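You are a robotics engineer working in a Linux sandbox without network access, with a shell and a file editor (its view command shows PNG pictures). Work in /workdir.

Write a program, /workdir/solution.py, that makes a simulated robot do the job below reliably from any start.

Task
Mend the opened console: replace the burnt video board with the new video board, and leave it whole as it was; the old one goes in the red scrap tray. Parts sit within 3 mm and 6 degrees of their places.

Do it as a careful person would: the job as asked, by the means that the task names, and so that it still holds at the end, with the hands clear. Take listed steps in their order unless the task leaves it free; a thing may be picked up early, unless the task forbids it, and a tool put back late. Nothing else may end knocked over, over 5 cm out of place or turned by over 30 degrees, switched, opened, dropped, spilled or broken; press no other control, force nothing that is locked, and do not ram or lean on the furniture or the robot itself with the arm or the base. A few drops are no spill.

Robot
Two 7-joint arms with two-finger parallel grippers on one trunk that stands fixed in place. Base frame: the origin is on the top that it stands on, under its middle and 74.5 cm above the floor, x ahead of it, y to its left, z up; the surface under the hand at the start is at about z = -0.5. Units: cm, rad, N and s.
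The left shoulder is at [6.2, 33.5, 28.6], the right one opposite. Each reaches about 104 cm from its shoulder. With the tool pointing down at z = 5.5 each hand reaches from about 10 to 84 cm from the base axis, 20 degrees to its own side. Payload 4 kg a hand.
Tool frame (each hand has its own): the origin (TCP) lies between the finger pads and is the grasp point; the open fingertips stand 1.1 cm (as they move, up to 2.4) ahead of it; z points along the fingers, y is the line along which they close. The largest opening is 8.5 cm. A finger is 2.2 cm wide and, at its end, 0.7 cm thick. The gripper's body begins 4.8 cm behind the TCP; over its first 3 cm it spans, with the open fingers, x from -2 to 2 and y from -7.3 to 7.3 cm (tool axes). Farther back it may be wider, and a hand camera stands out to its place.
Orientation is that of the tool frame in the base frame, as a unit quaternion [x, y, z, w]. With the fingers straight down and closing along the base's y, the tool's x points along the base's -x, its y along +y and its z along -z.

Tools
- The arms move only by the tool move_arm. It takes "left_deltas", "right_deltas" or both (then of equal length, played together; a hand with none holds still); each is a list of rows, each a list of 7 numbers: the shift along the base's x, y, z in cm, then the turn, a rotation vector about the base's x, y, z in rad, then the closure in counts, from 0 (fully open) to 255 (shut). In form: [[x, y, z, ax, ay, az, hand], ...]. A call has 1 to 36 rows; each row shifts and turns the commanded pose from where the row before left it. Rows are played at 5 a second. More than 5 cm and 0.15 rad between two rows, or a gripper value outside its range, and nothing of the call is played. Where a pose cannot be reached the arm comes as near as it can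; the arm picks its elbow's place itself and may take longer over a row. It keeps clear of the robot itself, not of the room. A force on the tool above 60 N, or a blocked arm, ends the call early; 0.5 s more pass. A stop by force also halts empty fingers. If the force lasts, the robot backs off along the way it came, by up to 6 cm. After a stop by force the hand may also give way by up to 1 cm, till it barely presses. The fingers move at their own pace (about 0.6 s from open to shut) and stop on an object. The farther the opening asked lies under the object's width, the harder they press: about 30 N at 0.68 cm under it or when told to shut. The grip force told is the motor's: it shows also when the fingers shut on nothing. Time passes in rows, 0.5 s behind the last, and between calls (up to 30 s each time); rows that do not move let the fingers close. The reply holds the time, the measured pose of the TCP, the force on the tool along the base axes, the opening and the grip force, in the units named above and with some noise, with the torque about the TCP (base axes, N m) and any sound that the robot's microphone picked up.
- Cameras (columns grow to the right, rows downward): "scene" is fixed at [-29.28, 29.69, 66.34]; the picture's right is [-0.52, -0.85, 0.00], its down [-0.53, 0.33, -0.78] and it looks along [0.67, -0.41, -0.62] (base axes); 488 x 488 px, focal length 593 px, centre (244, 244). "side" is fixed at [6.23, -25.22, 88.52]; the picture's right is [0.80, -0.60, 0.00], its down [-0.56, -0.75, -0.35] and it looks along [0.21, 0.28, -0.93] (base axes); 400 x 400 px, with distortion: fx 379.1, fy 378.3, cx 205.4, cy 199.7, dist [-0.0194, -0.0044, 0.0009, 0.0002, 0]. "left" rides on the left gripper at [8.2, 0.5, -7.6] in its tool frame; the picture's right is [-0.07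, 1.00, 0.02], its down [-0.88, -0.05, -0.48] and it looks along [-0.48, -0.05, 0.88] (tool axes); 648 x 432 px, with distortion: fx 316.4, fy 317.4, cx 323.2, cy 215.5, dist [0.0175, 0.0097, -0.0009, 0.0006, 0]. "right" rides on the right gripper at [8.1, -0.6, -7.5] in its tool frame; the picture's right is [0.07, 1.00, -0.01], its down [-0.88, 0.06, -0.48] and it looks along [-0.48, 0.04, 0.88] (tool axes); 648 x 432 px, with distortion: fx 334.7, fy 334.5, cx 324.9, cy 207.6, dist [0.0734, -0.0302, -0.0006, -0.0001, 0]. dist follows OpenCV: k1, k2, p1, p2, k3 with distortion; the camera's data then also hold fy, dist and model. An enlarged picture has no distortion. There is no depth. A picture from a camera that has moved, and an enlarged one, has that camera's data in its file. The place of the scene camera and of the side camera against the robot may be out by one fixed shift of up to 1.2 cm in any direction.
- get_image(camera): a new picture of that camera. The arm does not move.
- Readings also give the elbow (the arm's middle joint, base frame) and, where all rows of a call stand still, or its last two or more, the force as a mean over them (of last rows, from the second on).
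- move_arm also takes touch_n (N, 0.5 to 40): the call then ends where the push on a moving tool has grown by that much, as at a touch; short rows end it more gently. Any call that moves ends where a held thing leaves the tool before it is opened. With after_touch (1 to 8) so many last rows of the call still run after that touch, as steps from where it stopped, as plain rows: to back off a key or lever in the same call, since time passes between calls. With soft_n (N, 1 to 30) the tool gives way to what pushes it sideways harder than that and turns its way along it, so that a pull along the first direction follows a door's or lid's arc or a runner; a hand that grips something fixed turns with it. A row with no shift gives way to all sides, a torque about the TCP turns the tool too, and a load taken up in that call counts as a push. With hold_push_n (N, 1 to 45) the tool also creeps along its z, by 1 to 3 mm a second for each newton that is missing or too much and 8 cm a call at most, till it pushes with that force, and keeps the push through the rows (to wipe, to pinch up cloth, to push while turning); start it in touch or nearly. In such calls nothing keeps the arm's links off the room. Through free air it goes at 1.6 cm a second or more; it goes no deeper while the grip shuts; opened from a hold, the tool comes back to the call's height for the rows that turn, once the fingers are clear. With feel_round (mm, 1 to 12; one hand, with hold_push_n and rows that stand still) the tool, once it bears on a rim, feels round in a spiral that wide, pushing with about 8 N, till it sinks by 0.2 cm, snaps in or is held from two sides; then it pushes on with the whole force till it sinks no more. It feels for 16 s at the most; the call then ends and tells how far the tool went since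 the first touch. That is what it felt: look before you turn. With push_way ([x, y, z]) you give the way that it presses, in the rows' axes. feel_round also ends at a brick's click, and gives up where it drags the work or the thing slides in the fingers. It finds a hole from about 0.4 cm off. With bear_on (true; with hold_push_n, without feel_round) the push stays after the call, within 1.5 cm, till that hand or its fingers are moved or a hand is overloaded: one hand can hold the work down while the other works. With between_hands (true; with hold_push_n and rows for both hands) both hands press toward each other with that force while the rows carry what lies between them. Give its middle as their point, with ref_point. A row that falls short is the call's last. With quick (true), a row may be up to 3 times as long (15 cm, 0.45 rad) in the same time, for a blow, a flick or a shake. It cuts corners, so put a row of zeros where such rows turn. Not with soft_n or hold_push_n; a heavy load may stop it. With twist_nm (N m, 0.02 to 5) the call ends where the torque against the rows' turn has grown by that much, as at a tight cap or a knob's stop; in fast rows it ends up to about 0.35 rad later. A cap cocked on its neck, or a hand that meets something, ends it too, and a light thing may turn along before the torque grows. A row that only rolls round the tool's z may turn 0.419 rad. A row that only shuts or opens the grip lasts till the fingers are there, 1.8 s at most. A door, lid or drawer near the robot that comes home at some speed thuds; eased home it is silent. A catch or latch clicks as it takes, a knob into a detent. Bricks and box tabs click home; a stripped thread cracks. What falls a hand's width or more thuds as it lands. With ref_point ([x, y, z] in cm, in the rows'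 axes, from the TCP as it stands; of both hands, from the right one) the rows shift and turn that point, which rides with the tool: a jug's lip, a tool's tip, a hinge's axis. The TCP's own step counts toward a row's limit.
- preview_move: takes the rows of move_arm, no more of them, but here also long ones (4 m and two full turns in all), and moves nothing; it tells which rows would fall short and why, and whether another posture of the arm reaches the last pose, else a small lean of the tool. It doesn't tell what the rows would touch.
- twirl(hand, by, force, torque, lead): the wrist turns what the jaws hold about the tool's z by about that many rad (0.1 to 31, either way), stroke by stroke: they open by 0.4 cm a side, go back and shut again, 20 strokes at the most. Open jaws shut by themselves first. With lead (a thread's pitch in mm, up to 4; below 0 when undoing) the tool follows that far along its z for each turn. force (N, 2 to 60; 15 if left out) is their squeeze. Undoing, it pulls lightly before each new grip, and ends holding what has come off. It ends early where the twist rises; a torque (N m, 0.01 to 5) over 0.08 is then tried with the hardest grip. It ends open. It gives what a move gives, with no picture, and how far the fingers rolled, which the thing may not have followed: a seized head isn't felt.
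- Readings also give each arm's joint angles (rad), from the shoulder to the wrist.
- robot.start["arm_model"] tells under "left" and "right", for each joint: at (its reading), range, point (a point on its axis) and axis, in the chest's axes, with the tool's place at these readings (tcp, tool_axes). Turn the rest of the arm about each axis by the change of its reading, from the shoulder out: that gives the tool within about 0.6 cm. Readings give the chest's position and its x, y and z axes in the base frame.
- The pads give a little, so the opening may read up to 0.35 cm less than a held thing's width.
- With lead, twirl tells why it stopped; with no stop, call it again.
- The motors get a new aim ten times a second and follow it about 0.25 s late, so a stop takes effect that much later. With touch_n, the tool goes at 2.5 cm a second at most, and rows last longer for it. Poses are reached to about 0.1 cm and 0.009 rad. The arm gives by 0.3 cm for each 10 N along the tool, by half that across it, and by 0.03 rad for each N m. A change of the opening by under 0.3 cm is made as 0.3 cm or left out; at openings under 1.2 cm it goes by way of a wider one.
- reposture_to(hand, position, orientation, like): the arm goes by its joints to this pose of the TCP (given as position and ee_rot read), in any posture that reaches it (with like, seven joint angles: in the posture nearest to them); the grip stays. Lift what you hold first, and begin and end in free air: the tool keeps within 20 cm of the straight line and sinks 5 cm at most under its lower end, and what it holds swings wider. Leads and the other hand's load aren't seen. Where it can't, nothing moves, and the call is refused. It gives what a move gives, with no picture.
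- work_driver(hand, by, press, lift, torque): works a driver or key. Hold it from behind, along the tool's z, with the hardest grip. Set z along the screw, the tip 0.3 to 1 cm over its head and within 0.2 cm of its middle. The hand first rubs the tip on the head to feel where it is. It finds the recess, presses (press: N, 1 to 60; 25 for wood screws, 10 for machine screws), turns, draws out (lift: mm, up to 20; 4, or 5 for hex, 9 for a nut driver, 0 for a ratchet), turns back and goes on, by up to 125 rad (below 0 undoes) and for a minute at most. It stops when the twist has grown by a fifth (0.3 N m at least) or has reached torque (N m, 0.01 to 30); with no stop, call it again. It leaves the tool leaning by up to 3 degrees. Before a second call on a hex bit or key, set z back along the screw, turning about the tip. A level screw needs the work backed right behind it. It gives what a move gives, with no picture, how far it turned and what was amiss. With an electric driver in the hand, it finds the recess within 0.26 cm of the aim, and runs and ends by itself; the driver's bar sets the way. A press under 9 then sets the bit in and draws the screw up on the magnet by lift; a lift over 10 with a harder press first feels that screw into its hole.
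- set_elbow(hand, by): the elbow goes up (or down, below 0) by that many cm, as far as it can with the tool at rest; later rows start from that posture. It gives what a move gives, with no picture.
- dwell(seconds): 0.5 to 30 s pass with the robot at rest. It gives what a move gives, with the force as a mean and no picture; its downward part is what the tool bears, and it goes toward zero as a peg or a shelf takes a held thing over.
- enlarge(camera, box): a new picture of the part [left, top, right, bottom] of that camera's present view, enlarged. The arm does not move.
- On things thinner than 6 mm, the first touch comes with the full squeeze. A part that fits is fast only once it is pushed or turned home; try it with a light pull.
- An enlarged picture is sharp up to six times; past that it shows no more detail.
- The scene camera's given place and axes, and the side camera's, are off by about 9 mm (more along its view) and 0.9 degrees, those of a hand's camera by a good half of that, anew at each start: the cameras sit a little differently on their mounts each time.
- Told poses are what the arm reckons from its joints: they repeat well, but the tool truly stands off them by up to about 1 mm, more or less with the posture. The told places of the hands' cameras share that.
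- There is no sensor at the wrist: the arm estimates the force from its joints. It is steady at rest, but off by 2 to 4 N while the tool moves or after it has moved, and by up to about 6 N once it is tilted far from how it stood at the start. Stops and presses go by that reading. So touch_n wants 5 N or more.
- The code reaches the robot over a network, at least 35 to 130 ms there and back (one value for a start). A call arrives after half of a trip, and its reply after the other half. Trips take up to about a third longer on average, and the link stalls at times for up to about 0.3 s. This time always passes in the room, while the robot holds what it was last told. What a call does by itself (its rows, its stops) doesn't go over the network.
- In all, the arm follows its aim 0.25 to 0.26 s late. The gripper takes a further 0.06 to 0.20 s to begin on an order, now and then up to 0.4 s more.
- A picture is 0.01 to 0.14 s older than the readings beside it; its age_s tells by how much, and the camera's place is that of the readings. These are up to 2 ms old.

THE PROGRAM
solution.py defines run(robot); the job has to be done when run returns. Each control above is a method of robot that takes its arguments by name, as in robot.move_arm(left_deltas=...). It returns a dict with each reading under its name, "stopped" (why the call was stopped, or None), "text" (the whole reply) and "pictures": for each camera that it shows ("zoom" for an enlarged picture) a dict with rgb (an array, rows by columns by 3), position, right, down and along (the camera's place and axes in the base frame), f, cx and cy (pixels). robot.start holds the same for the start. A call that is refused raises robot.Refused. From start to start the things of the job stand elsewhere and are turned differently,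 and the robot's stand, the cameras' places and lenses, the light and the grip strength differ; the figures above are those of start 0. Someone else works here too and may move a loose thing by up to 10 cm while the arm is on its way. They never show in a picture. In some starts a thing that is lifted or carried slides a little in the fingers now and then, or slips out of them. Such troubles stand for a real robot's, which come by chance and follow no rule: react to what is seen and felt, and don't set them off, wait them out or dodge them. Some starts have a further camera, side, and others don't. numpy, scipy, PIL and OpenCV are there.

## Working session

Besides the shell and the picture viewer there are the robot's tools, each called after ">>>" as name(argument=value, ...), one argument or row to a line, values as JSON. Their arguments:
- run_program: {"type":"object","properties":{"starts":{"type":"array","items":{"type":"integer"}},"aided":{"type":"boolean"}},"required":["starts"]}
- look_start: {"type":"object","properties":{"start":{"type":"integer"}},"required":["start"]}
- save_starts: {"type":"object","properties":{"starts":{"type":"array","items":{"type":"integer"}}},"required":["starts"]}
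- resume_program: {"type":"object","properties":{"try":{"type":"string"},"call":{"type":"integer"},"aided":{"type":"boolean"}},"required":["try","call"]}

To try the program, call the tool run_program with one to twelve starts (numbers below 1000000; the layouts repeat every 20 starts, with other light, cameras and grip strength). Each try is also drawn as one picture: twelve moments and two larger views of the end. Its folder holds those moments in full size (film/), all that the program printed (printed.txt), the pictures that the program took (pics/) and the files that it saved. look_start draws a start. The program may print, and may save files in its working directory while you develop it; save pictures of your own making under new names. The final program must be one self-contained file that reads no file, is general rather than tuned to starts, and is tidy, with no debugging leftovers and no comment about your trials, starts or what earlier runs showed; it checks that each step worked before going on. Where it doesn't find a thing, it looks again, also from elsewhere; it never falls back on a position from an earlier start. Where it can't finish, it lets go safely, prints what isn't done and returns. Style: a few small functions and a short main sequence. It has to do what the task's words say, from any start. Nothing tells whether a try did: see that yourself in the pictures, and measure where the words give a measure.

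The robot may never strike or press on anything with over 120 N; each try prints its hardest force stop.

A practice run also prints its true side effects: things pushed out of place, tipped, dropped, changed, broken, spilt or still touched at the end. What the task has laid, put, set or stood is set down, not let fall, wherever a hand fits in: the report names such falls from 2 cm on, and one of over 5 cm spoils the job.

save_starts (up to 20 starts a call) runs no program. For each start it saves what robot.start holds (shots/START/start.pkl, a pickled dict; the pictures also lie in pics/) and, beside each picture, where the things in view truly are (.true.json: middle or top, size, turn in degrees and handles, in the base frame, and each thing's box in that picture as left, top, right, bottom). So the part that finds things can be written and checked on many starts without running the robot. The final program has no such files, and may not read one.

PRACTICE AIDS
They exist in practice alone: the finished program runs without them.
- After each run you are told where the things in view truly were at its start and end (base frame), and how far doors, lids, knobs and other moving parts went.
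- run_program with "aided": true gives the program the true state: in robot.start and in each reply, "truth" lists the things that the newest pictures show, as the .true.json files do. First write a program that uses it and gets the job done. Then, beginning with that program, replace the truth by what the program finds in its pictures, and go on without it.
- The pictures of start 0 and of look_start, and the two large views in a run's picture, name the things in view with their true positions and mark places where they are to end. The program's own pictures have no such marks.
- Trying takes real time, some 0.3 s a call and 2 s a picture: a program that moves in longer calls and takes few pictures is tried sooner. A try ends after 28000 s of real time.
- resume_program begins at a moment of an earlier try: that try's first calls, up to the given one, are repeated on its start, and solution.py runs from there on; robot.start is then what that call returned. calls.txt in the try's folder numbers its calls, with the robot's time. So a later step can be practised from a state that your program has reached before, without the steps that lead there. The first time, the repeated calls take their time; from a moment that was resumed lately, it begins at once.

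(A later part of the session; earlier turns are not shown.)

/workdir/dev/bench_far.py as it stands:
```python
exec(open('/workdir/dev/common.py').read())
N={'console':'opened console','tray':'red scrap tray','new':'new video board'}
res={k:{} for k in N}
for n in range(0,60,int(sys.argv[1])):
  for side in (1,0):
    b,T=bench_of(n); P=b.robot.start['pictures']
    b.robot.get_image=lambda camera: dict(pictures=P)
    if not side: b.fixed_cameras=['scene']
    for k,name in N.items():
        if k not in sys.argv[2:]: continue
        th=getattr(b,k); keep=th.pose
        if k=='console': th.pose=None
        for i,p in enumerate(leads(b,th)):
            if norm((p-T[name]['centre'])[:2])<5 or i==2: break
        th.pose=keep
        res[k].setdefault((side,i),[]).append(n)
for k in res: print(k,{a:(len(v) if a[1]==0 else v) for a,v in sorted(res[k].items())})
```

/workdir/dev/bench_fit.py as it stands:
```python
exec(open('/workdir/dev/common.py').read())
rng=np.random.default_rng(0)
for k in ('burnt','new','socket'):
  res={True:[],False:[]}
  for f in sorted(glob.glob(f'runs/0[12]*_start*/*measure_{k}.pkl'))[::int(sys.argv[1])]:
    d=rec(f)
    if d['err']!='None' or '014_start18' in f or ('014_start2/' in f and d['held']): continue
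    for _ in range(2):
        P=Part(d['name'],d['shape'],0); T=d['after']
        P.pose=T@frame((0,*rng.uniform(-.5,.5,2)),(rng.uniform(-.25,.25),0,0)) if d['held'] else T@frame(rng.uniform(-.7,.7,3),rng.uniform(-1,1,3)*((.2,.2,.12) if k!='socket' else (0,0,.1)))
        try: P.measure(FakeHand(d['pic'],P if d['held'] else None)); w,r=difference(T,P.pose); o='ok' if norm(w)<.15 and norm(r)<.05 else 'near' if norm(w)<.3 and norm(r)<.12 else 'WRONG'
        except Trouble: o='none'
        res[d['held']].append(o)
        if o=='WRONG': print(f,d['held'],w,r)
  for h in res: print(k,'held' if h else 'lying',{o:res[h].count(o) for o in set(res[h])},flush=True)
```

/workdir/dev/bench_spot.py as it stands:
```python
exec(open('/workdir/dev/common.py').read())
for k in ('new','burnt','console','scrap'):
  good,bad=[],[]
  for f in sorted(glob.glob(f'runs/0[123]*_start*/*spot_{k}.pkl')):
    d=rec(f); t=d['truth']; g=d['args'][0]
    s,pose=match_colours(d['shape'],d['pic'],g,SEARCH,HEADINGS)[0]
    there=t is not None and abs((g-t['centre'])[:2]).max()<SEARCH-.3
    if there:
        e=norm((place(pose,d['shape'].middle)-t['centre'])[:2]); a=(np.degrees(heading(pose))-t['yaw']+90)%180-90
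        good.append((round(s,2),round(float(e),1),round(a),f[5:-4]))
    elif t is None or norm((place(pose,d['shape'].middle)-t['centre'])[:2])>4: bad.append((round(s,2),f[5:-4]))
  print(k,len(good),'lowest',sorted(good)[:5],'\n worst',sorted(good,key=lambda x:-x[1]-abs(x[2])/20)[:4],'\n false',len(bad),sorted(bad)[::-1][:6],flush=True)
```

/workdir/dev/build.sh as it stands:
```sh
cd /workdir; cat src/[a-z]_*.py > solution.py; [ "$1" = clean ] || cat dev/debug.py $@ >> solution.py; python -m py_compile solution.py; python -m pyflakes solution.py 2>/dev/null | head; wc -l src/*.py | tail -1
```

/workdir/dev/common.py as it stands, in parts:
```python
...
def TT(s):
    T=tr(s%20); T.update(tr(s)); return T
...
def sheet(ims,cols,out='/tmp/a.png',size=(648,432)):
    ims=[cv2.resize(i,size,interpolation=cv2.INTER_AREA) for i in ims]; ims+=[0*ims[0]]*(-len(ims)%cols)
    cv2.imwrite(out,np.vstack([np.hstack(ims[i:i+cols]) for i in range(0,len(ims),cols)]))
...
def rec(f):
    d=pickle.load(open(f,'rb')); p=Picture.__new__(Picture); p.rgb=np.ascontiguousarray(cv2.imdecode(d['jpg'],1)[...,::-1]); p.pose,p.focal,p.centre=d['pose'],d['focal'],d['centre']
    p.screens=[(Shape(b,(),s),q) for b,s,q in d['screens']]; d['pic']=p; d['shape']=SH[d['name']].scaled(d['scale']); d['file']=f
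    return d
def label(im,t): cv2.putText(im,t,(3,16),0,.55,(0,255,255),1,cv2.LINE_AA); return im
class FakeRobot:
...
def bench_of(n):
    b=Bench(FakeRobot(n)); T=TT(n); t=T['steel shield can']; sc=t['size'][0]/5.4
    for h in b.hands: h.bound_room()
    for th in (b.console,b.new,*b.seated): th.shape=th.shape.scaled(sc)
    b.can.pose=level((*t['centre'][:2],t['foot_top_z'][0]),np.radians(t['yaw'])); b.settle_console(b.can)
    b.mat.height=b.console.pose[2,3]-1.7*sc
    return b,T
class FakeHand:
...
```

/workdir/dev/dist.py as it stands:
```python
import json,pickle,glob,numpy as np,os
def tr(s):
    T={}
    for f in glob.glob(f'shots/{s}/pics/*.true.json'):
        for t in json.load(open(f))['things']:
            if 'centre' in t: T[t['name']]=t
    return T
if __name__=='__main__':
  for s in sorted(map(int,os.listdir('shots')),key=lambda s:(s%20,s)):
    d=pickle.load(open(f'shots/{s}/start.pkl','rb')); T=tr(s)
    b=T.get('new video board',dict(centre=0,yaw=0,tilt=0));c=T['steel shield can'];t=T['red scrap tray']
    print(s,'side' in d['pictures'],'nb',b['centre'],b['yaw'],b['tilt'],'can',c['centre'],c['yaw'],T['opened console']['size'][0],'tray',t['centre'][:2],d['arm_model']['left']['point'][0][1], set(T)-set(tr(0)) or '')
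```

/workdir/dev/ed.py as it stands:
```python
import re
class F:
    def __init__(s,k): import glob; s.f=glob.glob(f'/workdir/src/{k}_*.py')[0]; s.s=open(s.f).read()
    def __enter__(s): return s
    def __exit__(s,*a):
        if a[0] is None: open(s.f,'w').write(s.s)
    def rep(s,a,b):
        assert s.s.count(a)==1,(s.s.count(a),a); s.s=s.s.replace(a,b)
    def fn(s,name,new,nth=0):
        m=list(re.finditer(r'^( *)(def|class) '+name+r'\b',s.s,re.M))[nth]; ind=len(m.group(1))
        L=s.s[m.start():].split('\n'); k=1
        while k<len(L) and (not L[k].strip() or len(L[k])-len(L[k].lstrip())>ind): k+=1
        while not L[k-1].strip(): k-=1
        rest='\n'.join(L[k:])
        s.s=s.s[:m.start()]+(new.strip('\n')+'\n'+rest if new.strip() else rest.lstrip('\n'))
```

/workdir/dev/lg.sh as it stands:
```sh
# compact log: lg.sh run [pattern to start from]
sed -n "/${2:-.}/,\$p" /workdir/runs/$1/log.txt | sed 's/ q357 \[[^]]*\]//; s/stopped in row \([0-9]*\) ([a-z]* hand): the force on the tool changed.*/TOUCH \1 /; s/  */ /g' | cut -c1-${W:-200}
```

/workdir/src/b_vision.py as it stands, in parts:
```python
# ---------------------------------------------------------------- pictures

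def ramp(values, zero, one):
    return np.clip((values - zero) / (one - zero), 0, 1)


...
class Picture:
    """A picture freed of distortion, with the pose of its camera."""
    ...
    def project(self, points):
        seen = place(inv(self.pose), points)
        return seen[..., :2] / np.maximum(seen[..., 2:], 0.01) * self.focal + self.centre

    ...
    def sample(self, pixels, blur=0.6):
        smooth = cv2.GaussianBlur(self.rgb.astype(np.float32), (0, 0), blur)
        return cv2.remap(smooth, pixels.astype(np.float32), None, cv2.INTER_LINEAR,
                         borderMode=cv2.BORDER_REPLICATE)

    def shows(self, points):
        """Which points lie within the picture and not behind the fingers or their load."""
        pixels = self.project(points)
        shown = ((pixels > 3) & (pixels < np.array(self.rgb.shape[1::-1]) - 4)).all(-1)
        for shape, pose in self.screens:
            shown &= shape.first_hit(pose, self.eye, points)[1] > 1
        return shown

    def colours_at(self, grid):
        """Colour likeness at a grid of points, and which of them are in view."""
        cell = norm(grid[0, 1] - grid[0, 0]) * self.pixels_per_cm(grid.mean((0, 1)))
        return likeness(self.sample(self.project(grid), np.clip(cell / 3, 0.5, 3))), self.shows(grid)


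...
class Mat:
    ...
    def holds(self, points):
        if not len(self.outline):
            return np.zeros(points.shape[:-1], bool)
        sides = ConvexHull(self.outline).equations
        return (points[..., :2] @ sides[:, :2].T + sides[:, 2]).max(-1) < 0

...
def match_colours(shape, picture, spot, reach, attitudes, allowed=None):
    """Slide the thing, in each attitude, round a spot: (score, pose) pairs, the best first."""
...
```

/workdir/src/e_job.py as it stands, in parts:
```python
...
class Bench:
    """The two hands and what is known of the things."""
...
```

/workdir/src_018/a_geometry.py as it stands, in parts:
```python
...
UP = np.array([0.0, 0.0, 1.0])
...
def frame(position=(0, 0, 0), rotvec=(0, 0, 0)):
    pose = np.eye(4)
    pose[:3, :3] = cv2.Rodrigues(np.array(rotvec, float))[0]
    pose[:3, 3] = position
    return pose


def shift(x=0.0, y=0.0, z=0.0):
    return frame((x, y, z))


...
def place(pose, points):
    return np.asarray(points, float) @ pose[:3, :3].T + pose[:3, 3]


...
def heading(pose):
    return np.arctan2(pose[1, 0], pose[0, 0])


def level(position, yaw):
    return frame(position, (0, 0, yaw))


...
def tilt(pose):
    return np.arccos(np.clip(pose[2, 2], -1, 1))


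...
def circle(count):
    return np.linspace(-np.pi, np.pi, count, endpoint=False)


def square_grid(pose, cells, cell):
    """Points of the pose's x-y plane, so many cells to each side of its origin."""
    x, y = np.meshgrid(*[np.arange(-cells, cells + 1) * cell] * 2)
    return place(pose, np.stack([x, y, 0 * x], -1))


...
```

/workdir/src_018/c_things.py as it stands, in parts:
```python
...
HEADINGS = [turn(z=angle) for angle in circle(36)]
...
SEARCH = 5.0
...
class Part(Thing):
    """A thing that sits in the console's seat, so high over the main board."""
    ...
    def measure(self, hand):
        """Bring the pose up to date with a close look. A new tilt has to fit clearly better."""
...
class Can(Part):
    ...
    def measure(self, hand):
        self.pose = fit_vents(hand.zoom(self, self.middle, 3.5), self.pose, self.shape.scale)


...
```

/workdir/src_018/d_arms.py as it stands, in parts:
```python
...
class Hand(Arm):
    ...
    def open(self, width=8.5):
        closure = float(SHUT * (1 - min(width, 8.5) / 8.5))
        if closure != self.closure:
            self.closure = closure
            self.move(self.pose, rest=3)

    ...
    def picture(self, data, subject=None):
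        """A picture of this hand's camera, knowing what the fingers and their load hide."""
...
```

View /tmp/a.png

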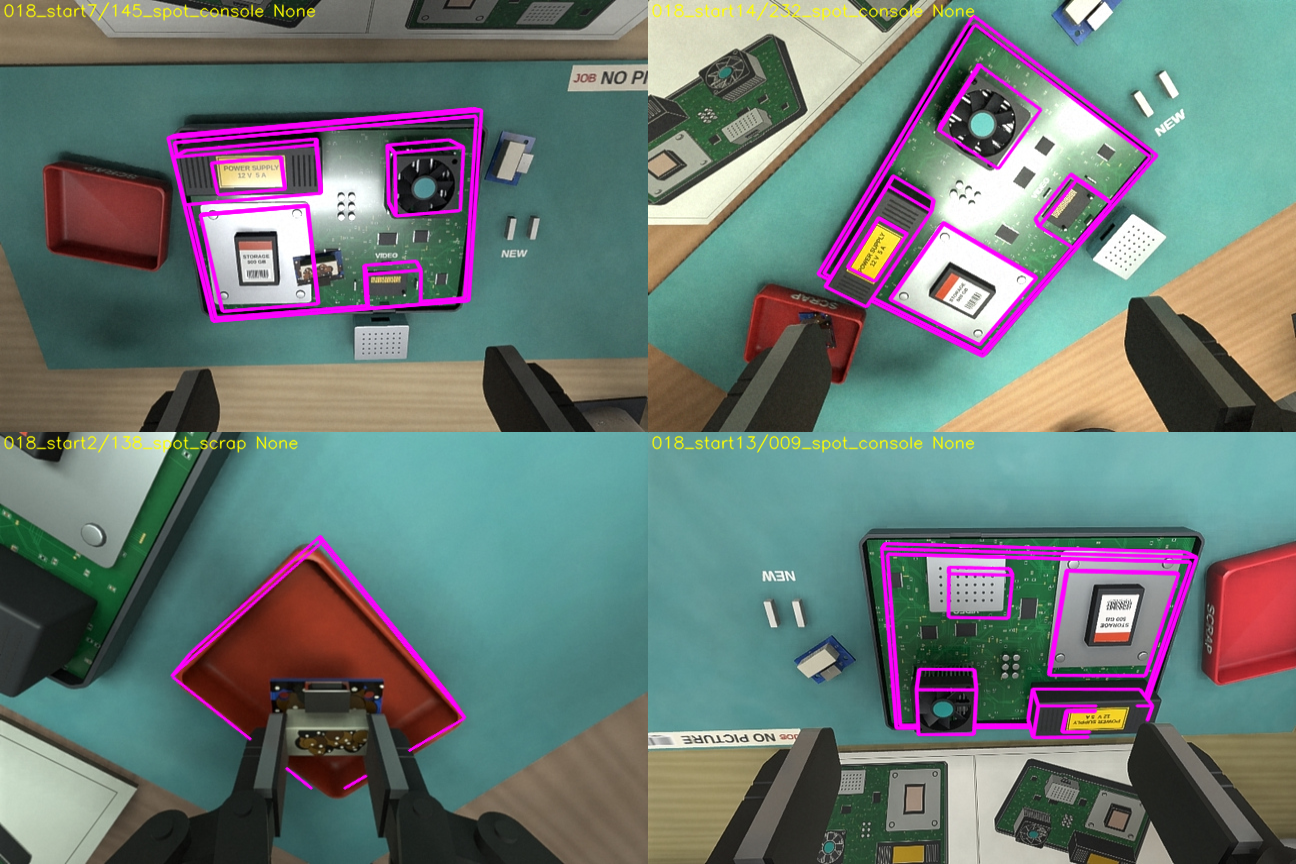

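```bash
cd /workdir; cat > /tmp/t.py <<'E'
exec(open('/workdir/dev/common.py').read())
import matplotlib
E
python /tmp/t.py; cat > /tmp/t.py <<'E'
exec(open('/workdir/dev/common.py').read())
pts={'tray':[], 'wood':[], 'mat':[], 'green':[]}
def cb(p,w):
    ok=p.shows(w)
    if ok.mean()<.7: return None
    c=np.log(p.sample(p.project(w))[ok]+8); return np.median(c[:,1]-c[:,0]),np.median(c[:,2]-c[:,1])
for n in range(60):
    b,T=bench_of(n); P=b.robot.start['pictures']; T0=tr(n)
    pics=[Picture(P[c]) for c in b.fixed_cameras]+[h.picture(P[h.side]) for h in b.hands]
    for p in pics:
        if 'red scrap tray' in T0:
            t=T0['red scrap tray']; v=cb(p,square_grid(level(t['centre'],0),6,.5))
            if v and v[0]<-.3: pts['tray'].append(v)
        for k,o in (('wood',(-5,-16,-1.7)),('wood',(-15,-16,-1.7)),('mat',(-8,-5.5,-1.7)),('mat',(18,-3,-1.7)),('green',(-3,5,0))):
            v=cb(p,square_grid(b.console.pose@frame(o),5,.3))
            if v: pts[k].append(v)
for f in glob.glob('runs/01*/*spot_scrap.pkl'):
    d=rec(f)
    if d['err']=='None':
        v=cb(d['pic'],square_grid(d['after']@shift(z=1.2),6,.5))
        if v: pts['tray'].append(v)
im=np.full((900,1300,3),255,np.uint8)
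def u(c,b): return int(950+c*500),int(300-b*500)
for x in np.arange(-1.8,.7,.2): cv2.line(im,u(x,-2),u(x,2),(220,220,220)); cv2.putText(im,'%.1f'%x,u(x,-1.15),0,.45,(0,0,0))
for y in np.arange(-1.2,.7,.2): cv2.line(im,u(-2,y),u(2,y),(220,220,220)); cv2.putText(im,'%.1f'%y,u(-1.88,y),0,.45,(0,0,0))
for k,c in dict(tray=(0,0,255),wood=(0,120,160),mat=(200,150,0),green=(0,160,0)).items():
    for v in pts[k]: cv2.circle(im,u(*v),3,c,-1)
for o in (-.05,.1): cv2.line(im,u(-.4,-.2+o),u(-1.8,-.9+o),(0,0,0))
cv2.imwrite('/tmp/a.png',im)
E
python /tmp/t.py
```

```text
Traceback (most recent call last):
  File "/tmp/t.py", line 2, in <module>
    import matplotlib
ModuleNotFoundError: No module named 'matplotlib'
```

View /tmp/a.png

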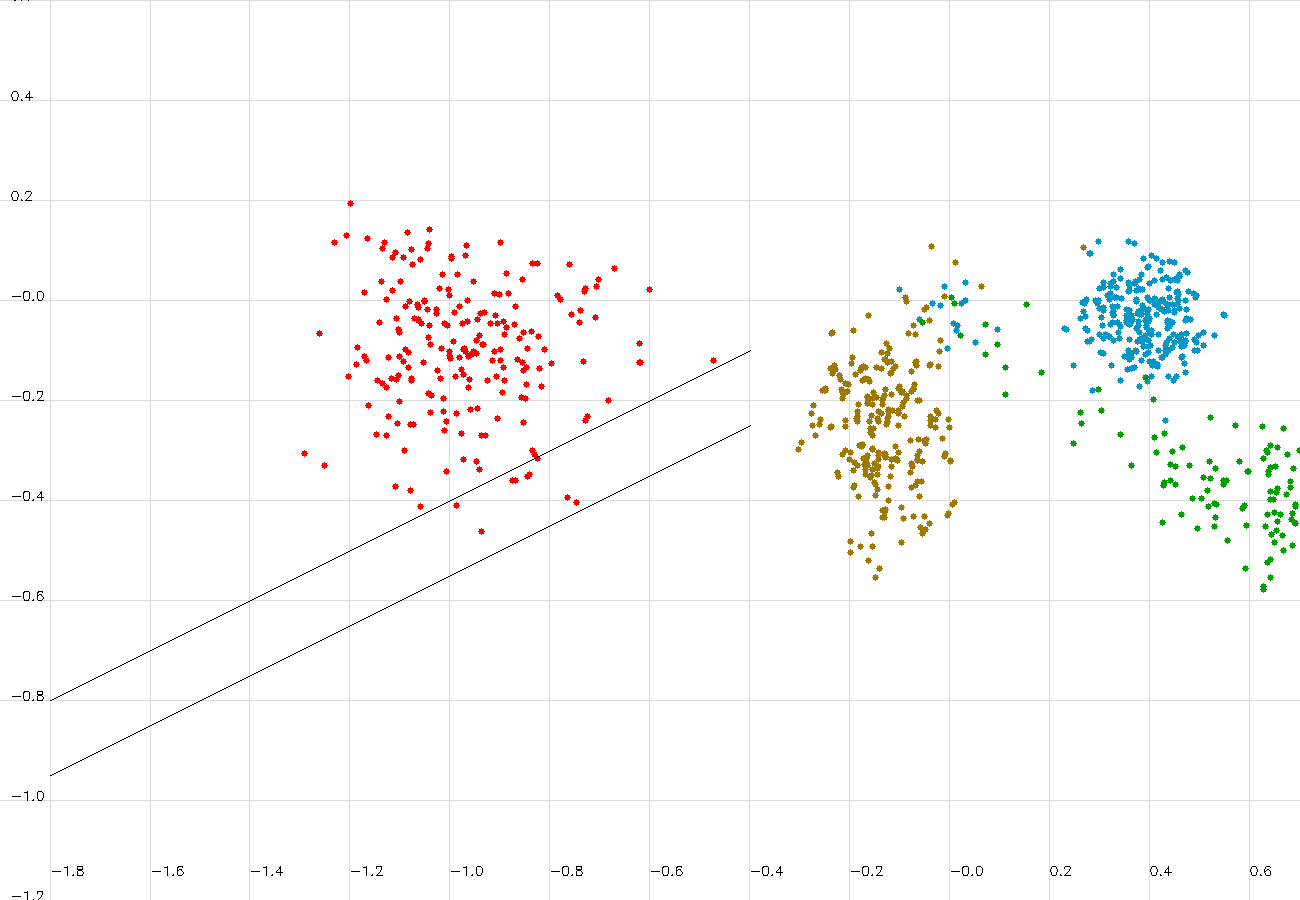

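```bash
cd /workdir; cat > /tmp/e.py <<'E'
import sys; sys.path.insert(0,'/workdir/dev')
from ed import F
with F('b') as f:
    f.rep('''ramp(cool, -0.4, -0.6) * ramp(bluish - 0.5 * cool, -0.05, 0.1)''','''ramp(cool, -0.35, -0.55) * ramp(bluish - cool, 0, 0.15)''')
    f.rep('''    burnt = np.maximum(colours["brown"], 0.7 * colours["grey"])
    colours["glossy blue"] = np.maximum(colours["blue"], 0.4 * colours["cream"])
    colours["charred"] = np.maximum(burnt, 0.7 * colours["blue"])
    colours["blotched"] = burnt * colours["mottled"]
''','''    burnt = np.maximum(colours["brown"] - colours["red"], 0.7 * colours["grey"])
    colours["charred"] = np.maximum(burnt, 0.7 * colours["blue"])
    colours["blotched"] = burnt * colours["mottled"]
    for glossy in ("green", "blue"):
        colours[glossy] = np.maximum(colours[glossy], 0.4 * colours["cream"])
''')
with F('a') as f:
    f.rep('"glossy blue"','"blue"')
E
python /tmp/e.py; sed -i 's/round(s,2)/round(float(s),2)/g' dev/bench_spot.py; (python dev/bench_far.py 1 console tray > /tmp/far.txt 2>&1 &); python dev/bench_spot.py; cat > dev/bench_find.py <<'E'
# from the colour match of each spot picture to the following measure
exec(open('/workdir/dev/common.py').read())
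rng=np.random.default_rng(1)
for k in ('new','burnt'):
  res=[]
  for f in sorted(glob.glob(f'runs/0[123]*_start*/*spot_{k}.pkl')):
    d=rec(f); t=d['truth']; n=int(os.path.basename(f)[:3]); g=f'{os.path.dirname(f)}/{n+1:03d}_measure_{k}.pkl'
    if t is None or not os.path.exists(g): continue
    m=rec(g)
    if norm(place(m['before'],m['shape'].middle)-t['centre'])>1.5: continue
    out=''
    for i in range(5):
        P=Part(m['name'],m['shape'],0); P.pose=m['before']@frame(rng.uniform(-.3,.3,3)*(i>0),(0,0,rng.uniform(-.08,.08)*(i>0)))
        try: P.measure(FakeHand(m['pic'])); e=norm(P.middle-t['centre']); a=abs((np.degrees(heading(P.pose))-t['yaw']+180)%360-180)+abs(np.degrees(tilt(P.pose))-t['tilt']); o='.' if e<.3 and a<4 else 'n' if e<.5 and a<8 else 'W'
        except Trouble: o='-'
        out+=o
    res+=out
    if out!='.....': print(g,out,flush=True)
  print(k,{o:res.count(o) for o in set(res)})
E
python dev/bench_find.py; cat /tmp/far.txt
```

```text
new 24 lowest [(0.46, 0.1, -1, '018_start9/222_spot_new'), (0.57, 0.2, -1, '018_start8/164_spot_new'), (0.6, 0.0, 4, '014_start3/216_spot_new'), (0.63, 0.1, -1, '012_start0/130_spot_new'), (0.63, 0.2, 3, '018_start12/181_spot_new')] 
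 worst [(0.82, 0.8, 1, '014_start5/181_spot_new'), (0.99, 0.5, 4, '013_start11/150_spot_new'), (0.66, 0.5, 4, '017_start11/253_spot_new'), (0.97, 0.2, -5, '014_start1/165_spot_new')] 
 false 36 [(0.47, '018_start9/251_spot_new'), (0.42, '017_start11/232_spot_new'), (0.39, '018_start9/367_spot_new'), (0.39, '018_start9/267_spot_new'), (0.39, '018_start7/210_spot_new'), (0.38, '018_start9/235_spot_new')]
burnt 25 lowest [(0.46, 0.3, -3, '014_start18/214_spot_burnt'), (0.53, 0.1, 4, '017_start11/196_spot_burnt'), (0.65, 0.3, -2, '018_start7/166_spot_burnt'), (0.67, 0.2, -2, '018_start7/171_spot_burnt'), (0.74, 0.6, 0, '018_start9/171_spot_burnt')] 
 worst [(0.9, 0.6, 4, '017_start11/170_spot_burnt'), (0.94, 0.5, 4, '013_start0/123_spot_burnt'), (0.89, 0.5, 4, '013_start11/137_spot_burnt'), (0.74, 0.6, 0, '018_start9/171_spot_burnt')] 
 false 9 [(0.53, '017_start11/180_spot_burnt'), (0.42, '014_start18/326_spot_burnt'), (0.42, '014_start18/321_spot_burnt'), (0.4, '014_start18/269_spot_burnt'), (0.32, '014_start18/250_spot_burnt'), (0.18, '014_start18/223_spot_burnt')]
console 44 lowest [(0.2, 0.0, 4, '018_start7/145_spot_console'), (0.38, 0.1, 1, '013_start1/086_spot_console'), (0.39, 0.2, 1, '013_start1/082_spot_console'), (0.39, 0.2, 1, '013_start1/126_spot_console'), (0.4, 0.1, 1, '013_start1/090_spot_console')] 
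 worst [(0.57, 2.4, 4, '014_start6/006_spot_console'), (0.62, 2.4, -2, '018_start13/009_spot_console'), (0.73, 1.8, -2, '018_start15/008_spot_console'), (0.62, 1.5, 5, '018_start10/006_spot_console')] 
 false 0 []
scrap 72 lowest [(0.6, 0.5, 2, '014_start4/148_spot_scrap'), (0.63, 0.3, -3, '014_start5/150_spot_scrap'), (0.63, 0.5, -2, '018_start7/189_spot_scrap'), (0.64, 0.1, -3, '018_start14/177_spot_scrap'), (0.65, 0.5, -2, '018_start12/161_spot_scrap')] 
 worst [(0.76, 0.5, -5, '013_start11/125_spot_scrap'), (0.73, 0.3, -7, '018_start13/136_spot_scrap'), (0.6, 0.5, 2, '014_start4/148_spot_scrap'), (0.65, 0.5, -2, '018_start12/161_spot_scrap')] 
 false 5 [(-0.63, '018_start19/118_spot_scrap'), (-0.72, '018_start12/112_spot_scrap'), (-0.84, '018_start15/114_spot_scrap'), (-0.98, '018_start14/120_spot_scrap'), (-0.99, '018_start9/113_spot_scrap')]
runs/018_start9/223_measure_new.pkl .---.
new {'-': 3, '.': 127}
burnt {'.': 120}
```

```bash
cd /workdir; cat /tmp/far.txt; cat > /tmp/e.py <<'E'
import sys; sys.path.insert(0,'/workdir/dev')
from ed import F
with F('b') as f:
    f.rep('''    for glossy in ("green", "blue"):
        colours[glossy] = np.maximum(colours[glossy], 0.4 * colours["cream"])
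''','''    colours["pale"] = np.maximum(colours["cream"], colours["grey"] * ramp(light, -0.2, 0.2))
    for glossy in ("green", "blue"):
        colours[glossy] = np.maximum(colours[glossy], 0.4 * colours["pale"])
''')
    f.rep('-0.5 * colours["cream"]','-0.5 * colours["pale"]')
with F('c') as f:
    f.rep('''        yield self.pose, 0.25, loose
''','''        yield self.pose, 0.25, loose
        for x, y in [] if held else product((-0.3, 0.3), repeat=2):
            yield self.pose @ shift(x, y), 0.25, steady
''')
    f.rep('least_likeness = 0.4','least_likeness = 0.3')
E
python /tmp/e.py; python - <<'E'
s=open('/workdir/dev/bench_spot.py').read()
s=s.replace("    s,pose=match_colours(d['shape'],d['pic'],g,SEARCH,HEADINGS)[0]","    n=int(f.split('start')[1].split('/')[0]); B.setdefault(n,None); B[n]=B[n] or bench_of(n)[0]\n    s,pose=match_colours(d['shape'],d['pic'],g,SEARCH,HEADINGS,B[n].mat.holds)[0]").replace("for k in (","B={}\nfor k in (",1)
open('/workdir/dev/bench_spot.py','w').write(s)
E
python dev/bench_spot.py; python dev/bench_find.py; cat /tmp/far.txt
```

```text
new 24 lowest [(0.49, 0.0, -1, '018_start9/222_spot_new'), (0.64, 0.0, 4, '014_start3/216_spot_new'), (0.66, 0.2, 3, '018_start12/181_spot_new'), (0.66, 0.3, -1, '018_start8/164_spot_new'), (0.68, 0.2, 5, '018_start14/197_spot_new')] 
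 worst [(0.98, 0.5, 4, '013_start11/150_spot_new'), (0.68, 0.5, 4, '017_start11/253_spot_new'), (0.81, 0.6, 1, '014_start5/181_spot_new'), (0.97, 0.2, -5, '014_start1/165_spot_new')] 
 false 36 [(0.54, '018_start7/210_spot_new'), (0.37, '018_start9/376_spot_new'), (0.37, '018_start9/235_spot_new'), (0.35, '018_start9/195_spot_new'), (0.34, '018_start9/280_spot_new'), (0.33, '018_start9/299_spot_new')]
burnt 25 lowest [(0.45, 0.3, -3, '014_start18/214_spot_burnt'), (0.52, 0.1, 4, '017_start11/196_spot_burnt'), (0.59, 0.2, -2, '018_start7/171_spot_burnt'), (0.6, 0.3, -2, '018_start7/166_spot_burnt'), (0.74, 0.6, 0, '018_start9/171_spot_burnt')] 
 worst [(0.9, 0.6, 4, '017_start11/170_spot_burnt'), (0.94, 0.5, 4, '013_start0/123_spot_burnt'), (0.89, 0.5, 4, '013_start11/137_spot_burnt'), (0.74, 0.6, 0, '018_start9/171_spot_burnt')] 
 false 9 [(0.51, '017_start11/180_spot_burnt'), (0.42, '014_start18/326_spot_burnt'), (0.42, '014_start18/321_spot_burnt'), (0.4, '014_start18/269_spot_burnt'), (0.3, '014_start18/250_spot_burnt'), (0.27, '014_start18/238_spot_burnt')]
console 44 lowest [(0.25, 5.7, -86, '018_start7/145_spot_console'), (0.42, 1.3, 1, '018_start8/012_spot_console'), (0.44, 0.1, 1, '013_start1/086_spot_console'), (0.45, 0.2, 1, '013_start1/082_spot_console'), (0.46, 0.1, 1, '013_start1/090_spot_console')] 
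 worst [(0.25, 5.7, -86, '018_start7/145_spot_console'), (0.63, 2.4, -2, '018_start13/009_spot_console'), (0.74, 1.8, -2, '018_start15/008_spot_console'), (0.63, 1.5, -6, '014_start6/006_spot_console')] 
 false 0 []
scrap 72 lowest [(0.6, 0.5, 2, '014_start4/148_spot_scrap'), (0.63, 0.3, -3, '014_start5/150_spot_scrap'), (0.63, 0.5, -2, '018_start7/189_spot_scrap'), (0.64, 0.1, -3, '018_start14/177_spot_scrap'), (0.65, 0.5, -2, '018_start12/161_spot_scrap')] 
 worst [(0.76, 0.5, -5, '013_start11/125_spot_scrap'), (0.73, 0.3, -7, '018_start13/136_spot_scrap'), (0.6, 0.5, 2, '014_start4/148_spot_scrap'), (0.65, 0.5, -2, '018_start12/161_spot_scrap')] 
 false 5 [(-0.63, '018_start19/118_spot_scrap'), (-0.72, '018_start12/112_spot_scrap'), (-0.85, '018_start15/114_spot_scrap'), (-0.99, '018_start9/113_spot_scrap'), (-0.99, '018_start14/120_spot_scrap')]
new {'.': 130}
burnt {'.': 120}
console {(0, 0): 60, (1, 0): 60}
tray {(0, 0): 58, (0, 1): [34], (0, 2): [33], (1, 0): 60}
new {}
```

```bash
cd /workdir; cat > /tmp/t.py <<'E'
exec(open('/workdir/dev/common.py').read())
ims=[]
for f,n in (('018_start7/145',7),('018_start8/012',8),('013_start1/086',1)):
    d=rec(f'runs/{f}_spot_console.pkl'); b=bench_of(n)[0]; g=square_grid(frame(d['args'][0]+2*UP),32,.7); c,sh=d['pic'].colours_at(g)
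    ims.append(d['pic'].sample(d['pic'].project(g))[...,::-1].astype(np.uint8))
    for m in (c['green'],c['grey'],c['pale'],sh&b.mat.holds(g)): ims.append(np.dstack([(m*255).astype(np.uint8)]*3))
sheet(ims,5,size=(260,260))
E
python /tmp/t.py
```

```text
(no output)
```

View /tmp/a.png

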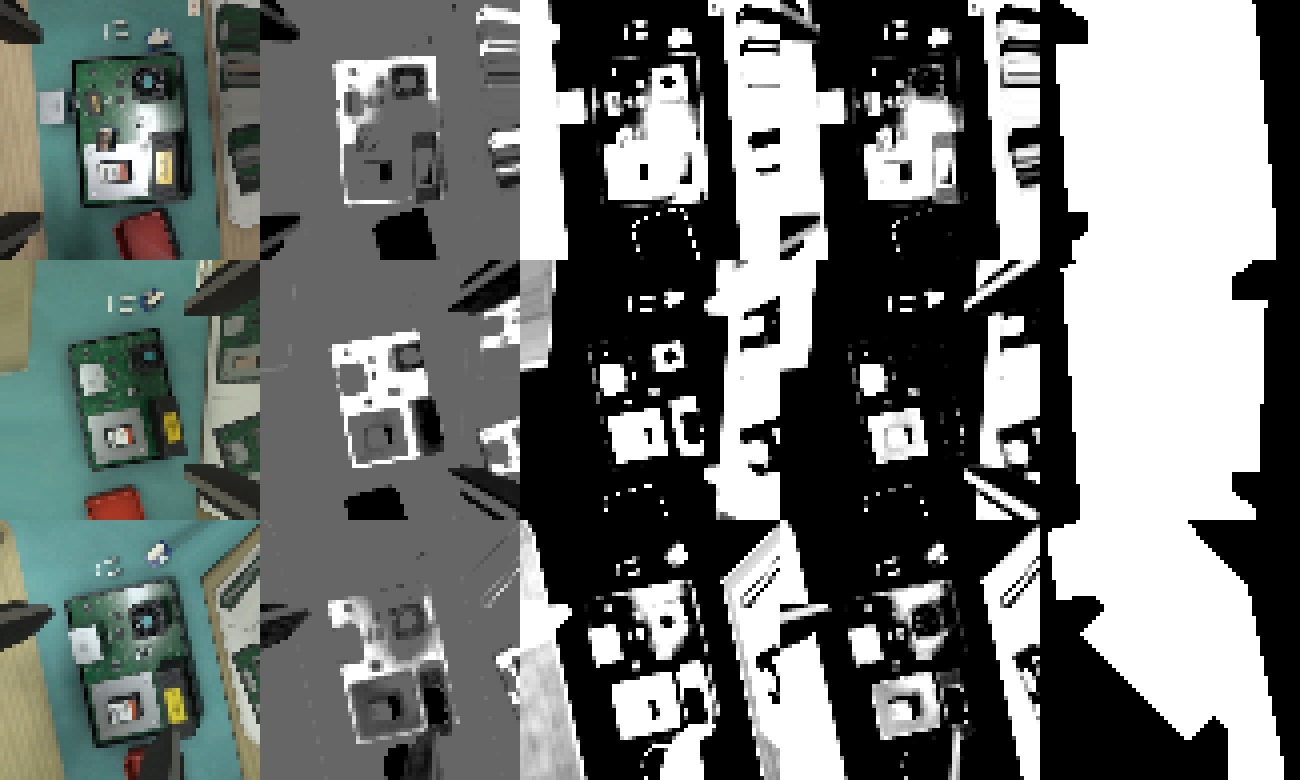

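```bash
cd /workdir; cat > /tmp/e.py <<'E'
import sys; sys.path.insert(0,'/workdir/dev')
from ed import F
with F('b') as f:
    f.rep('''    votes["around"] = np.float32(-0.5 * colours["pale"] * shown)  # paper and glare match much
''','''    if "cream" in votes:  # a pale thing has to stand out, or paper and glare would pass for it
        votes["around"] = np.float32(-0.5 * colours["pale"] * shown)
''')
E
python /tmp/e.py; cat > /tmp/t.py <<'E'
exec(open('/workdir/dev/common.py').read())
ims=[]
for n in range(int(sys.argv[1]),int(sys.argv[1])+20):
    b=Bench(FakeRobot(n)); P=b.robot.start['pictures']; g=square_grid(shift(40,0,0),130,.5); im=np.zeros(g.shape,np.uint8)
    for c in b.fixed_cameras[::-1]:
        p=Picture(P[c]); sh=p.shows(g); im[sh]=p.sample(p.project(g))[...,::-1][sh]
    cv2.polylines(im,[((b.mat.outline-(40,0))*2+130).astype(np.int32)],True,(255,0,255)); ims.append(label(im,str(n)))
sheet(ims,5,size=(261,261))
E
python /tmp/t.py 0
```

```text
(no output)
```

View /tmp/a.png

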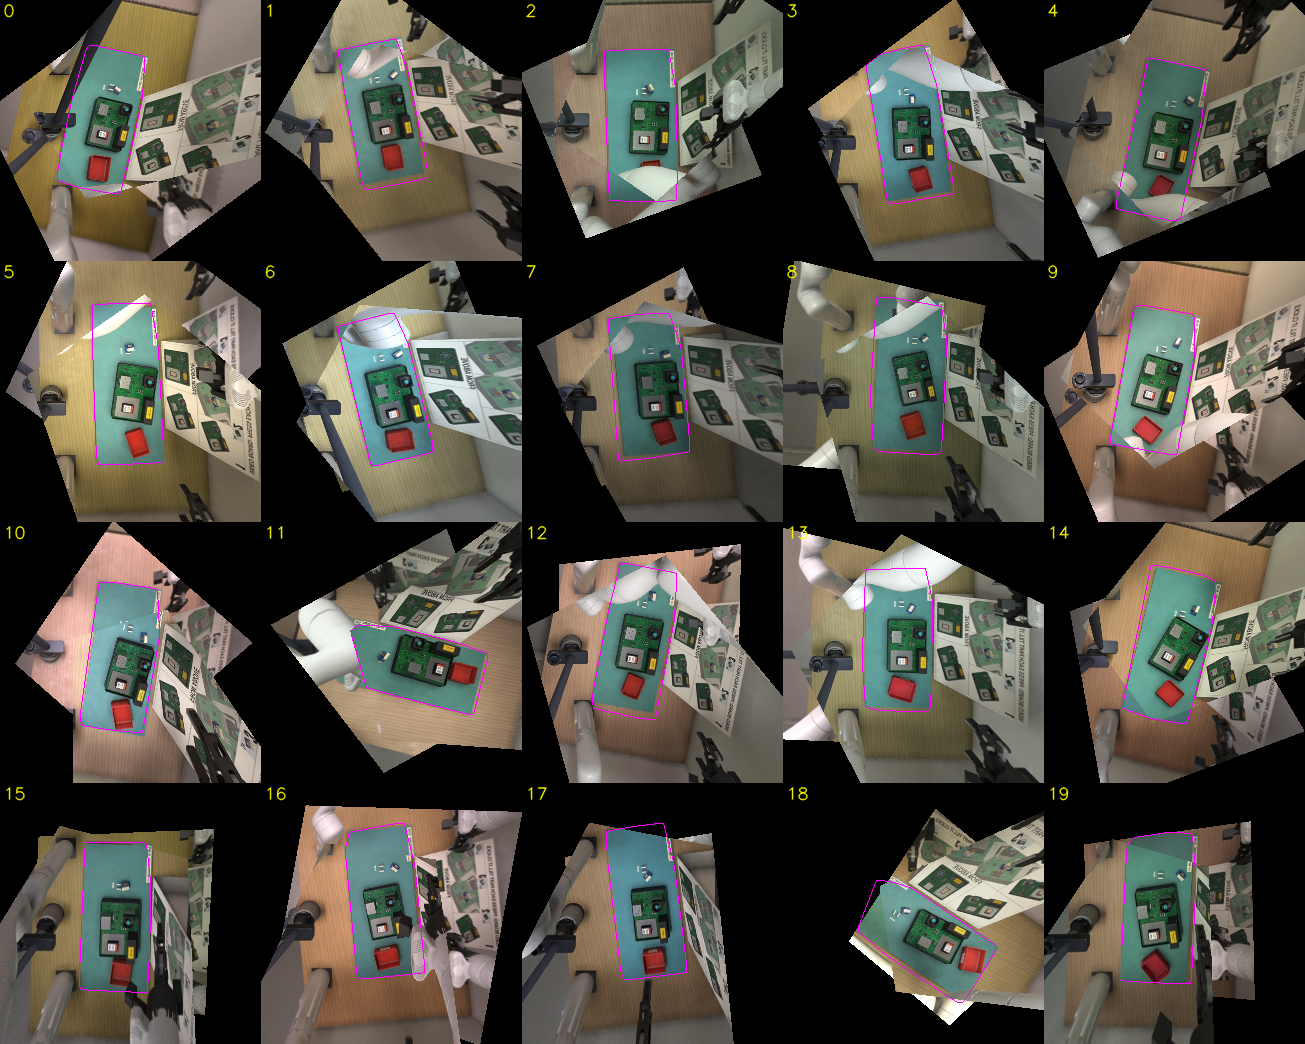

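```bash
cd /workdir; ls runs/018_start7 | grep -v pkl; cat > /tmp/t.py <<'E'
exec(open('/workdir/dev/common.py').read())
ims=[cv2.imread(f) for f in ['runs/018_start7/pics/000_scene.png',sorted(glob.glob('shots/7/pics/*scene.png'))[0],sorted(glob.glob('runs/018_start7/pics/*scene.png'))[-1]]]
sheet(ims,3,size=(440,440)); print(TT(7)['steel shield can'])
E
python /tmp/t.py
```

```text
calls.txt
film
film.png
log.txt
pics
printed.txt
solution.py
{'name': 'steel shield can', 'centre': [32.9, -5.8, 3.4], 'size': [5.7, 4.4, 2.2], 'yaw': -94.0, 'tilt': 0, 'foot_top_z': [2.3, 4.5], 'box': [-16, 3, 73, 67]}
```

View /tmp/a.png

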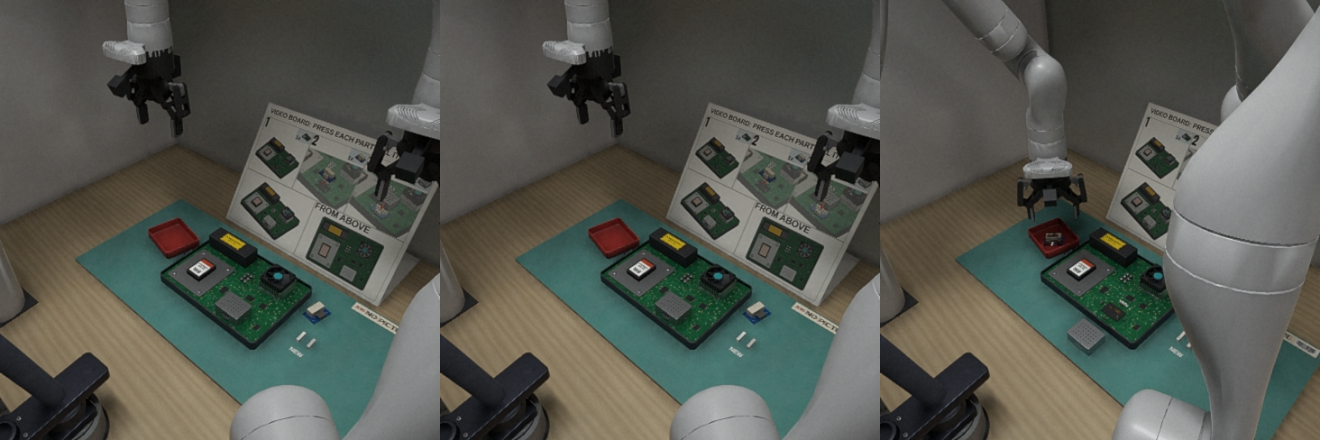

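```bash
cd /workdir; W=175 sh dev/lg.sh 018_start14 "fit new board" | grep -v " repo \|choose" | awk '!/move/ || /TOUCH|heard|stopped/' | head -75; grep -c "press_on_top" runs/018*/log.txt | tr '\n' ' '; grep -h "heard" runs/018*/log.txt | sed 's/.*heard/heard/' | sort | uniq -c; grep -l "feel_round" runs/018*/calls.txt
```

```text
191 245.0 > fit new board
191 245.0 > pick_up new board
191 245.0 > find new board
192 245.0 match glossy blue reach 42 0.92 [49.52 -20.58 0.63] y-60.0 t0.0
197 251.3 match glossy blue reach 5.0 0.66 [48.35 -22.54 0.63] y-60.0 t0.0
197 251.3 SPOT new board None => [48.35 -22.54 0.63] y-60.0 t0.0 [] TRUE d [ 0.15 -0.04 -0.07] y -65.0 t 0
198 251.3 MEASURE new board [48.35 -22.54 0.63] y-60.0 t0.0 => [48.38 -22.51 0.65] y-64.3 t0.0 [0.95] TRUE d [ 0.18 -0.01 -0.06] y -65.0 t 0
199 251.3 SPOT new board None => [48.38 -22.51 0.65] y-64.3 t0.0 [0.95] TRUE d [ 0.18 -0.01 -0.06] y -65.0 t 0
199 251.3 > take_hold left new board
215 272.4 match glossy blue reach 1.5 -0.48 [50.28 -20.70 2.06] y-74.1 t36.9
215 272.4 match glossy blue reach 1.5 -0.52 [50.18 -21.12 2.06] y125.4 t36.9
215 272.4 MEASURE new board [48.38 -22.51 0.65] y-64.3 t0.0 => the new board is not where it was expected [0. 0. 0. 0.1 0.08 0.1 0.1 0.04 0.05 0.14 0.1 0.09 0.06 0.05 0.05 0.1
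215 272.4 TROUBLE in take_hold the new board is not where it was expected
215 272.4 TROUBLE in pick_up the new board is not where it was expected
215 272.4 TROUBLE in fit the new board is not where it was expected
215 272.4 > empty_hands
217 275.7 > find_seat
217 275.7 > find console
232 295.3 match green reach 5.0 0.52 [36.58 -10.21 2.39] y-60.0 t0.0
232 295.3 SPOT console [36.60 -10.21 2.52] y-59.9 t0.0 => [36.58 -10.21 2.39] y-60.0 t0.0 [] TRUE d [-0.02 0.03 -0.03] y -60.0 t 0
238 301.6 MEASURE socket [36.60 -10.21 2.52] y-59.9 t0.0 => [36.75 -10.12 2.31] y-59.4 t0.0 [0.32 0.97]
238 301.6 > fit new board
238 301.6 > pick_up new board
238 301.6 > find new board
244 307.2 match glossy blue reach 5.0 0.81 [50.60 -17.56 0.63] y-70.0 t0.0
244 307.2 SPOT new board [48.38 -22.51 0.65] y-64.3 t0.0 => [50.60 -17.56 0.63] y-70.0 t0.0 [] TRUE d [ 0.1 -0.06 -0.07] y -70.0 t 0
245 307.2 MEASURE new board [50.60 -17.56 0.63] y-70.0 t0.0 => [50.58 -17.52 0.67] y-69.8 t0.0 [0.91] TRUE d [ 0.08 -0.02 -0.03] y -70.0 t 0
246 307.2 SPOT new board [48.38 -22.51 0.65] y-64.3 t0.0 => [50.58 -17.52 0.67] y-69.8 t0.0 [0.91] TRUE d [ 0.08 -0.02 -0.03] y -70.0 t 0
246 307.2 > take_hold left new board
258 324.5 MEASURE new board [50.58 -17.52 0.67] y-69.8 t0.0 => [50.47 -17.52 0.70] y-70.3 t0.0 [0.98] TRUE d [-0.03 -0.02 -0. ] y -70.0 t 0
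263 331.2 MEASURE new board [50.49 -17.54 2.32] y-70.4 t0.4 => [50.49 -17.53 2.32] y-70.4 t0.4 [0.78] TRUE d [-0.1 -0.03 0.01] y -70.0 t 0
263 331.2 > enter_seat left
263 331.2 > line_up left
263 331.2 > carry left
269 337.6 MEASURE socket [36.75 -10.12 2.31] y-59.4 t0.0 => [36.65 -10.17 2.33] y-59.8 t0.0 [1.]
270 337.6 match glossy blue reach 1.5 1.04 [38.74 -8.95 4.79] y-59.0 t0.4
270 337.6 MEASURE new board [38.74 -8.95 4.79] y-59.0 t0.4 => [38.72 -8.96 4.82] y-59.0 t0.4 [0.74 0.73 0.8 0.8 0.8 0.8 0.49 0.47 0.5 0.66 0.43 0.32 0.35] TRUE d [-0.08 -0.05 
273 340.8 MEASURE new board [36.65 -10.12 3.59] y-60.0 t0.2 => [36.63 -10.14 3.62] y-60.0 t0.3 [0.77] TRUE d [-0.07 -0.04 0.02] y -60.0 t 0
274 343.8 move l [ 0.02 -0.04 -1.48] -> [37.27, -9.85, 5.82] F [0.1, 0.8, 1.9] w 3.32 TOUCH 11 
275 343.8 match glossy blue reach 1.5 1.04 [36.64 -10.20 2.97] y-59.6 t0.1
275 343.8 MEASURE new board [36.65 -10.19 2.97] y-59.7 t0.1 => [36.67 -10.18 2.95] y-59.6 t1.8 [0.74 0.74 0.84 0.84 0.84 0.84 0.52 0.39 0.41 0.53 0.52 0.33 0.46] TRUE d [-0.05
282 354.9 move l [-0.05 0.08 -0.3 ] -> [37.21, -9.84, 5.7] F [-2.0, 4.0, 31.8] w 3.32 heard: snap
286 360.0 MEASURE new board [36.63 -10.17 2.83] y-59.7 t1.8 => [36.63 -10.18 2.85] y-59.7 t1.8 [0.89] TRUE d [-0.09 0.01 0.04] y -60.0 t 0
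286 360.0 > fit shield can
286 360.0 > pick_up shield can
286 360.0 > find shield can
297 373.2 SPOT shield can [30.11 -13.68 0.67] y-59.8 t0.3 => [30.29 -13.67 0.62] y-59.2 t0.2 [] TRUE d [ 0.08 0.03 -0.1 ] y -60.0 t 0
297 373.2 > take_hold left shield can
311 390.6 MEASURE shield can [30.29 -13.67 0.62] y-59.2 t0.2 => [30.16 -13.69 0.67] y-59.7 t0.1 [] TRUE d [-0.03 0.01 -0.04] y -60.0 t 0
316 397.3 MEASURE shield can [30.15 -13.63 2.29] y-59.9 t0.2 => [30.13 -13.59 2.15] y-59.8 t0.1 [] TRUE d [-0.07 0.01 0.04] y -60.0 t 0
316 397.3 > enter_seat left
316 397.3 > line_up left
316 397.3 > carry left
320 400.6 MEASURE new board [36.63 -10.18 2.85] y-59.7 t1.8 => [36.64 -10.18 2.83] y-59.7 t1.8 [0.85] TRUE d [-0.09 0.02 0.02] y -60.0 t 0
321 400.6 MEASURE shield can [38.66 -9.07 4.91] y-59.7 t0.1 => [38.66 -9.07 4.91] y-59.8 t0.1 [] TRUE d [-0.04 0.03 -0.01] y -60.0 t 0
324 403.5 MEASURE shield can [36.61 -10.15 3.43] y-59.8 t0.1 => [36.62 -10.13 3.41] y-59.8 t0.2 [] TRUE d [-0.08 -0.03 0. ] y -60.0 t 0
326 404.6 MEASURE shield can [36.69 -10.15 3.55] y-59.4 t0.3 => [36.64 -10.14 3.57] y-59.4 t0.2 [] TRUE d [-0.06 -0.03 -0.04] y -59.0 t 0
327 408.2 move l [ 0. -0.04 -1.56] -> [36.69, -10.14, 5.68] F [0.8, 1.5, 1.0] w 5.6 TOUCH 15 
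328 408.2 MEASURE shield can [36.68 -10.14 2.56] y-59.4 t0.2 => [36.66 -10.17 2.56] y-59.4 t0.1 [] TRUE d [-0.04 0.04 -0.05] y -59.0 t 0
335 419.0 move l [-0.06 0.09 -0.3 ] -> [36.65, -10.18, 5.52] F [-2.0, 5.2, 30.5] w 5.6 heard: snap
339 424.3 MEASURE shield can [36.66 -10.19 2.41] y-59.8 t0.3 => [36.64 -10.19 2.41] y-59.8 t0.1 [] TRUE d [-0.06 0.01 -0.01] y -60.0 t 0
339 424.3 > empty_hands
runs/018_start10/log.txt:0 runs/018_start12/log.txt:1 runs/018_start13/log.txt:0 runs/018_start14/log.txt:0 runs/018_start15/log.txt:0 runs/018_start18/log.txt:0 runs/018_start19/log.txt:0 runs/018_start2/log.txt:0 runs/018_start3/log.txt:0 runs/018_start7/log.txt:0 runs/018_start8/log.txt:0 runs/018_start9/log.txt:2      24 heard: pop
     24 heard: snap
```

```bash
cd /workdir; cat > /tmp/e.py <<'E'
import sys; sys.path.insert(0,'/workdir/dev')
from ed import F
with F('e') as f:
    f.rep('for number in range(4):','for number in range(5):')
    f.rep('''        except Trouble as trouble:
            print''','''        except (Trouble, ValueError, RuntimeError, cv2.error) as trouble:
            print''')
E
python /tmp/e.py; sh dev/build.sh; python dev/bench_spot.py | grep -A2 "^console\|^new"; python dev/bench_fit.py 3
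```

```text
 1278 total
new 24 lowest [(0.49, 0.0, -1, '018_start9/222_spot_new'), (0.64, 0.0, 4, '014_start3/216_spot_new'), (0.66, 0.2, 3, '018_start12/181_spot_new'), (0.66, 0.3, -1, '018_start8/164_spot_new'), (0.68, 0.2, 5, '018_start14/197_spot_new')] 
 worst [(0.98, 0.5, 4, '013_start11/150_spot_new'), (0.68, 0.5, 4, '017_start11/253_spot_new'), (0.81, 0.6, 1, '014_start5/181_spot_new'), (0.97, 0.2, -5, '014_start1/165_spot_new')] 
 false 36 [(0.54, '018_start7/210_spot_new'), (0.37, '018_start9/376_spot_new'), (0.37, '018_start9/235_spot_new'), (0.35, '018_start9/195_spot_new'), (0.34, '018_start9/280_spot_new'), (0.33, '018_start9/299_spot_new')]
--
console 44 lowest [(0.46, 0.0, 4, '018_start7/145_spot_console'), (0.48, 0.1, 1, '013_start1/086_spot_console'), (0.49, 0.2, 1, '013_start1/082_spot_console'), (0.5, 0.1, 1, '013_start1/090_spot_console'), (0.52, 0.2, 1, '013_start1/118_spot_console')] 
 worst [(0.71, 2.4, 4, '014_start6/006_spot_console'), (0.73, 2.4, -2, '018_start13/009_spot_console'), (0.74, 1.8, 4, '018_start7/008_spot_console'), (0.79, 1.8, -2, '018_start15/008_spot_console')] 
 false 0 []
burnt held {}
burnt lying {'ok': 48}
new held {'ok': 58}
new lying {'near': 2, 'ok': 54}
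socket held {}
socket lying {'ok': 19, 'none': 1}
```

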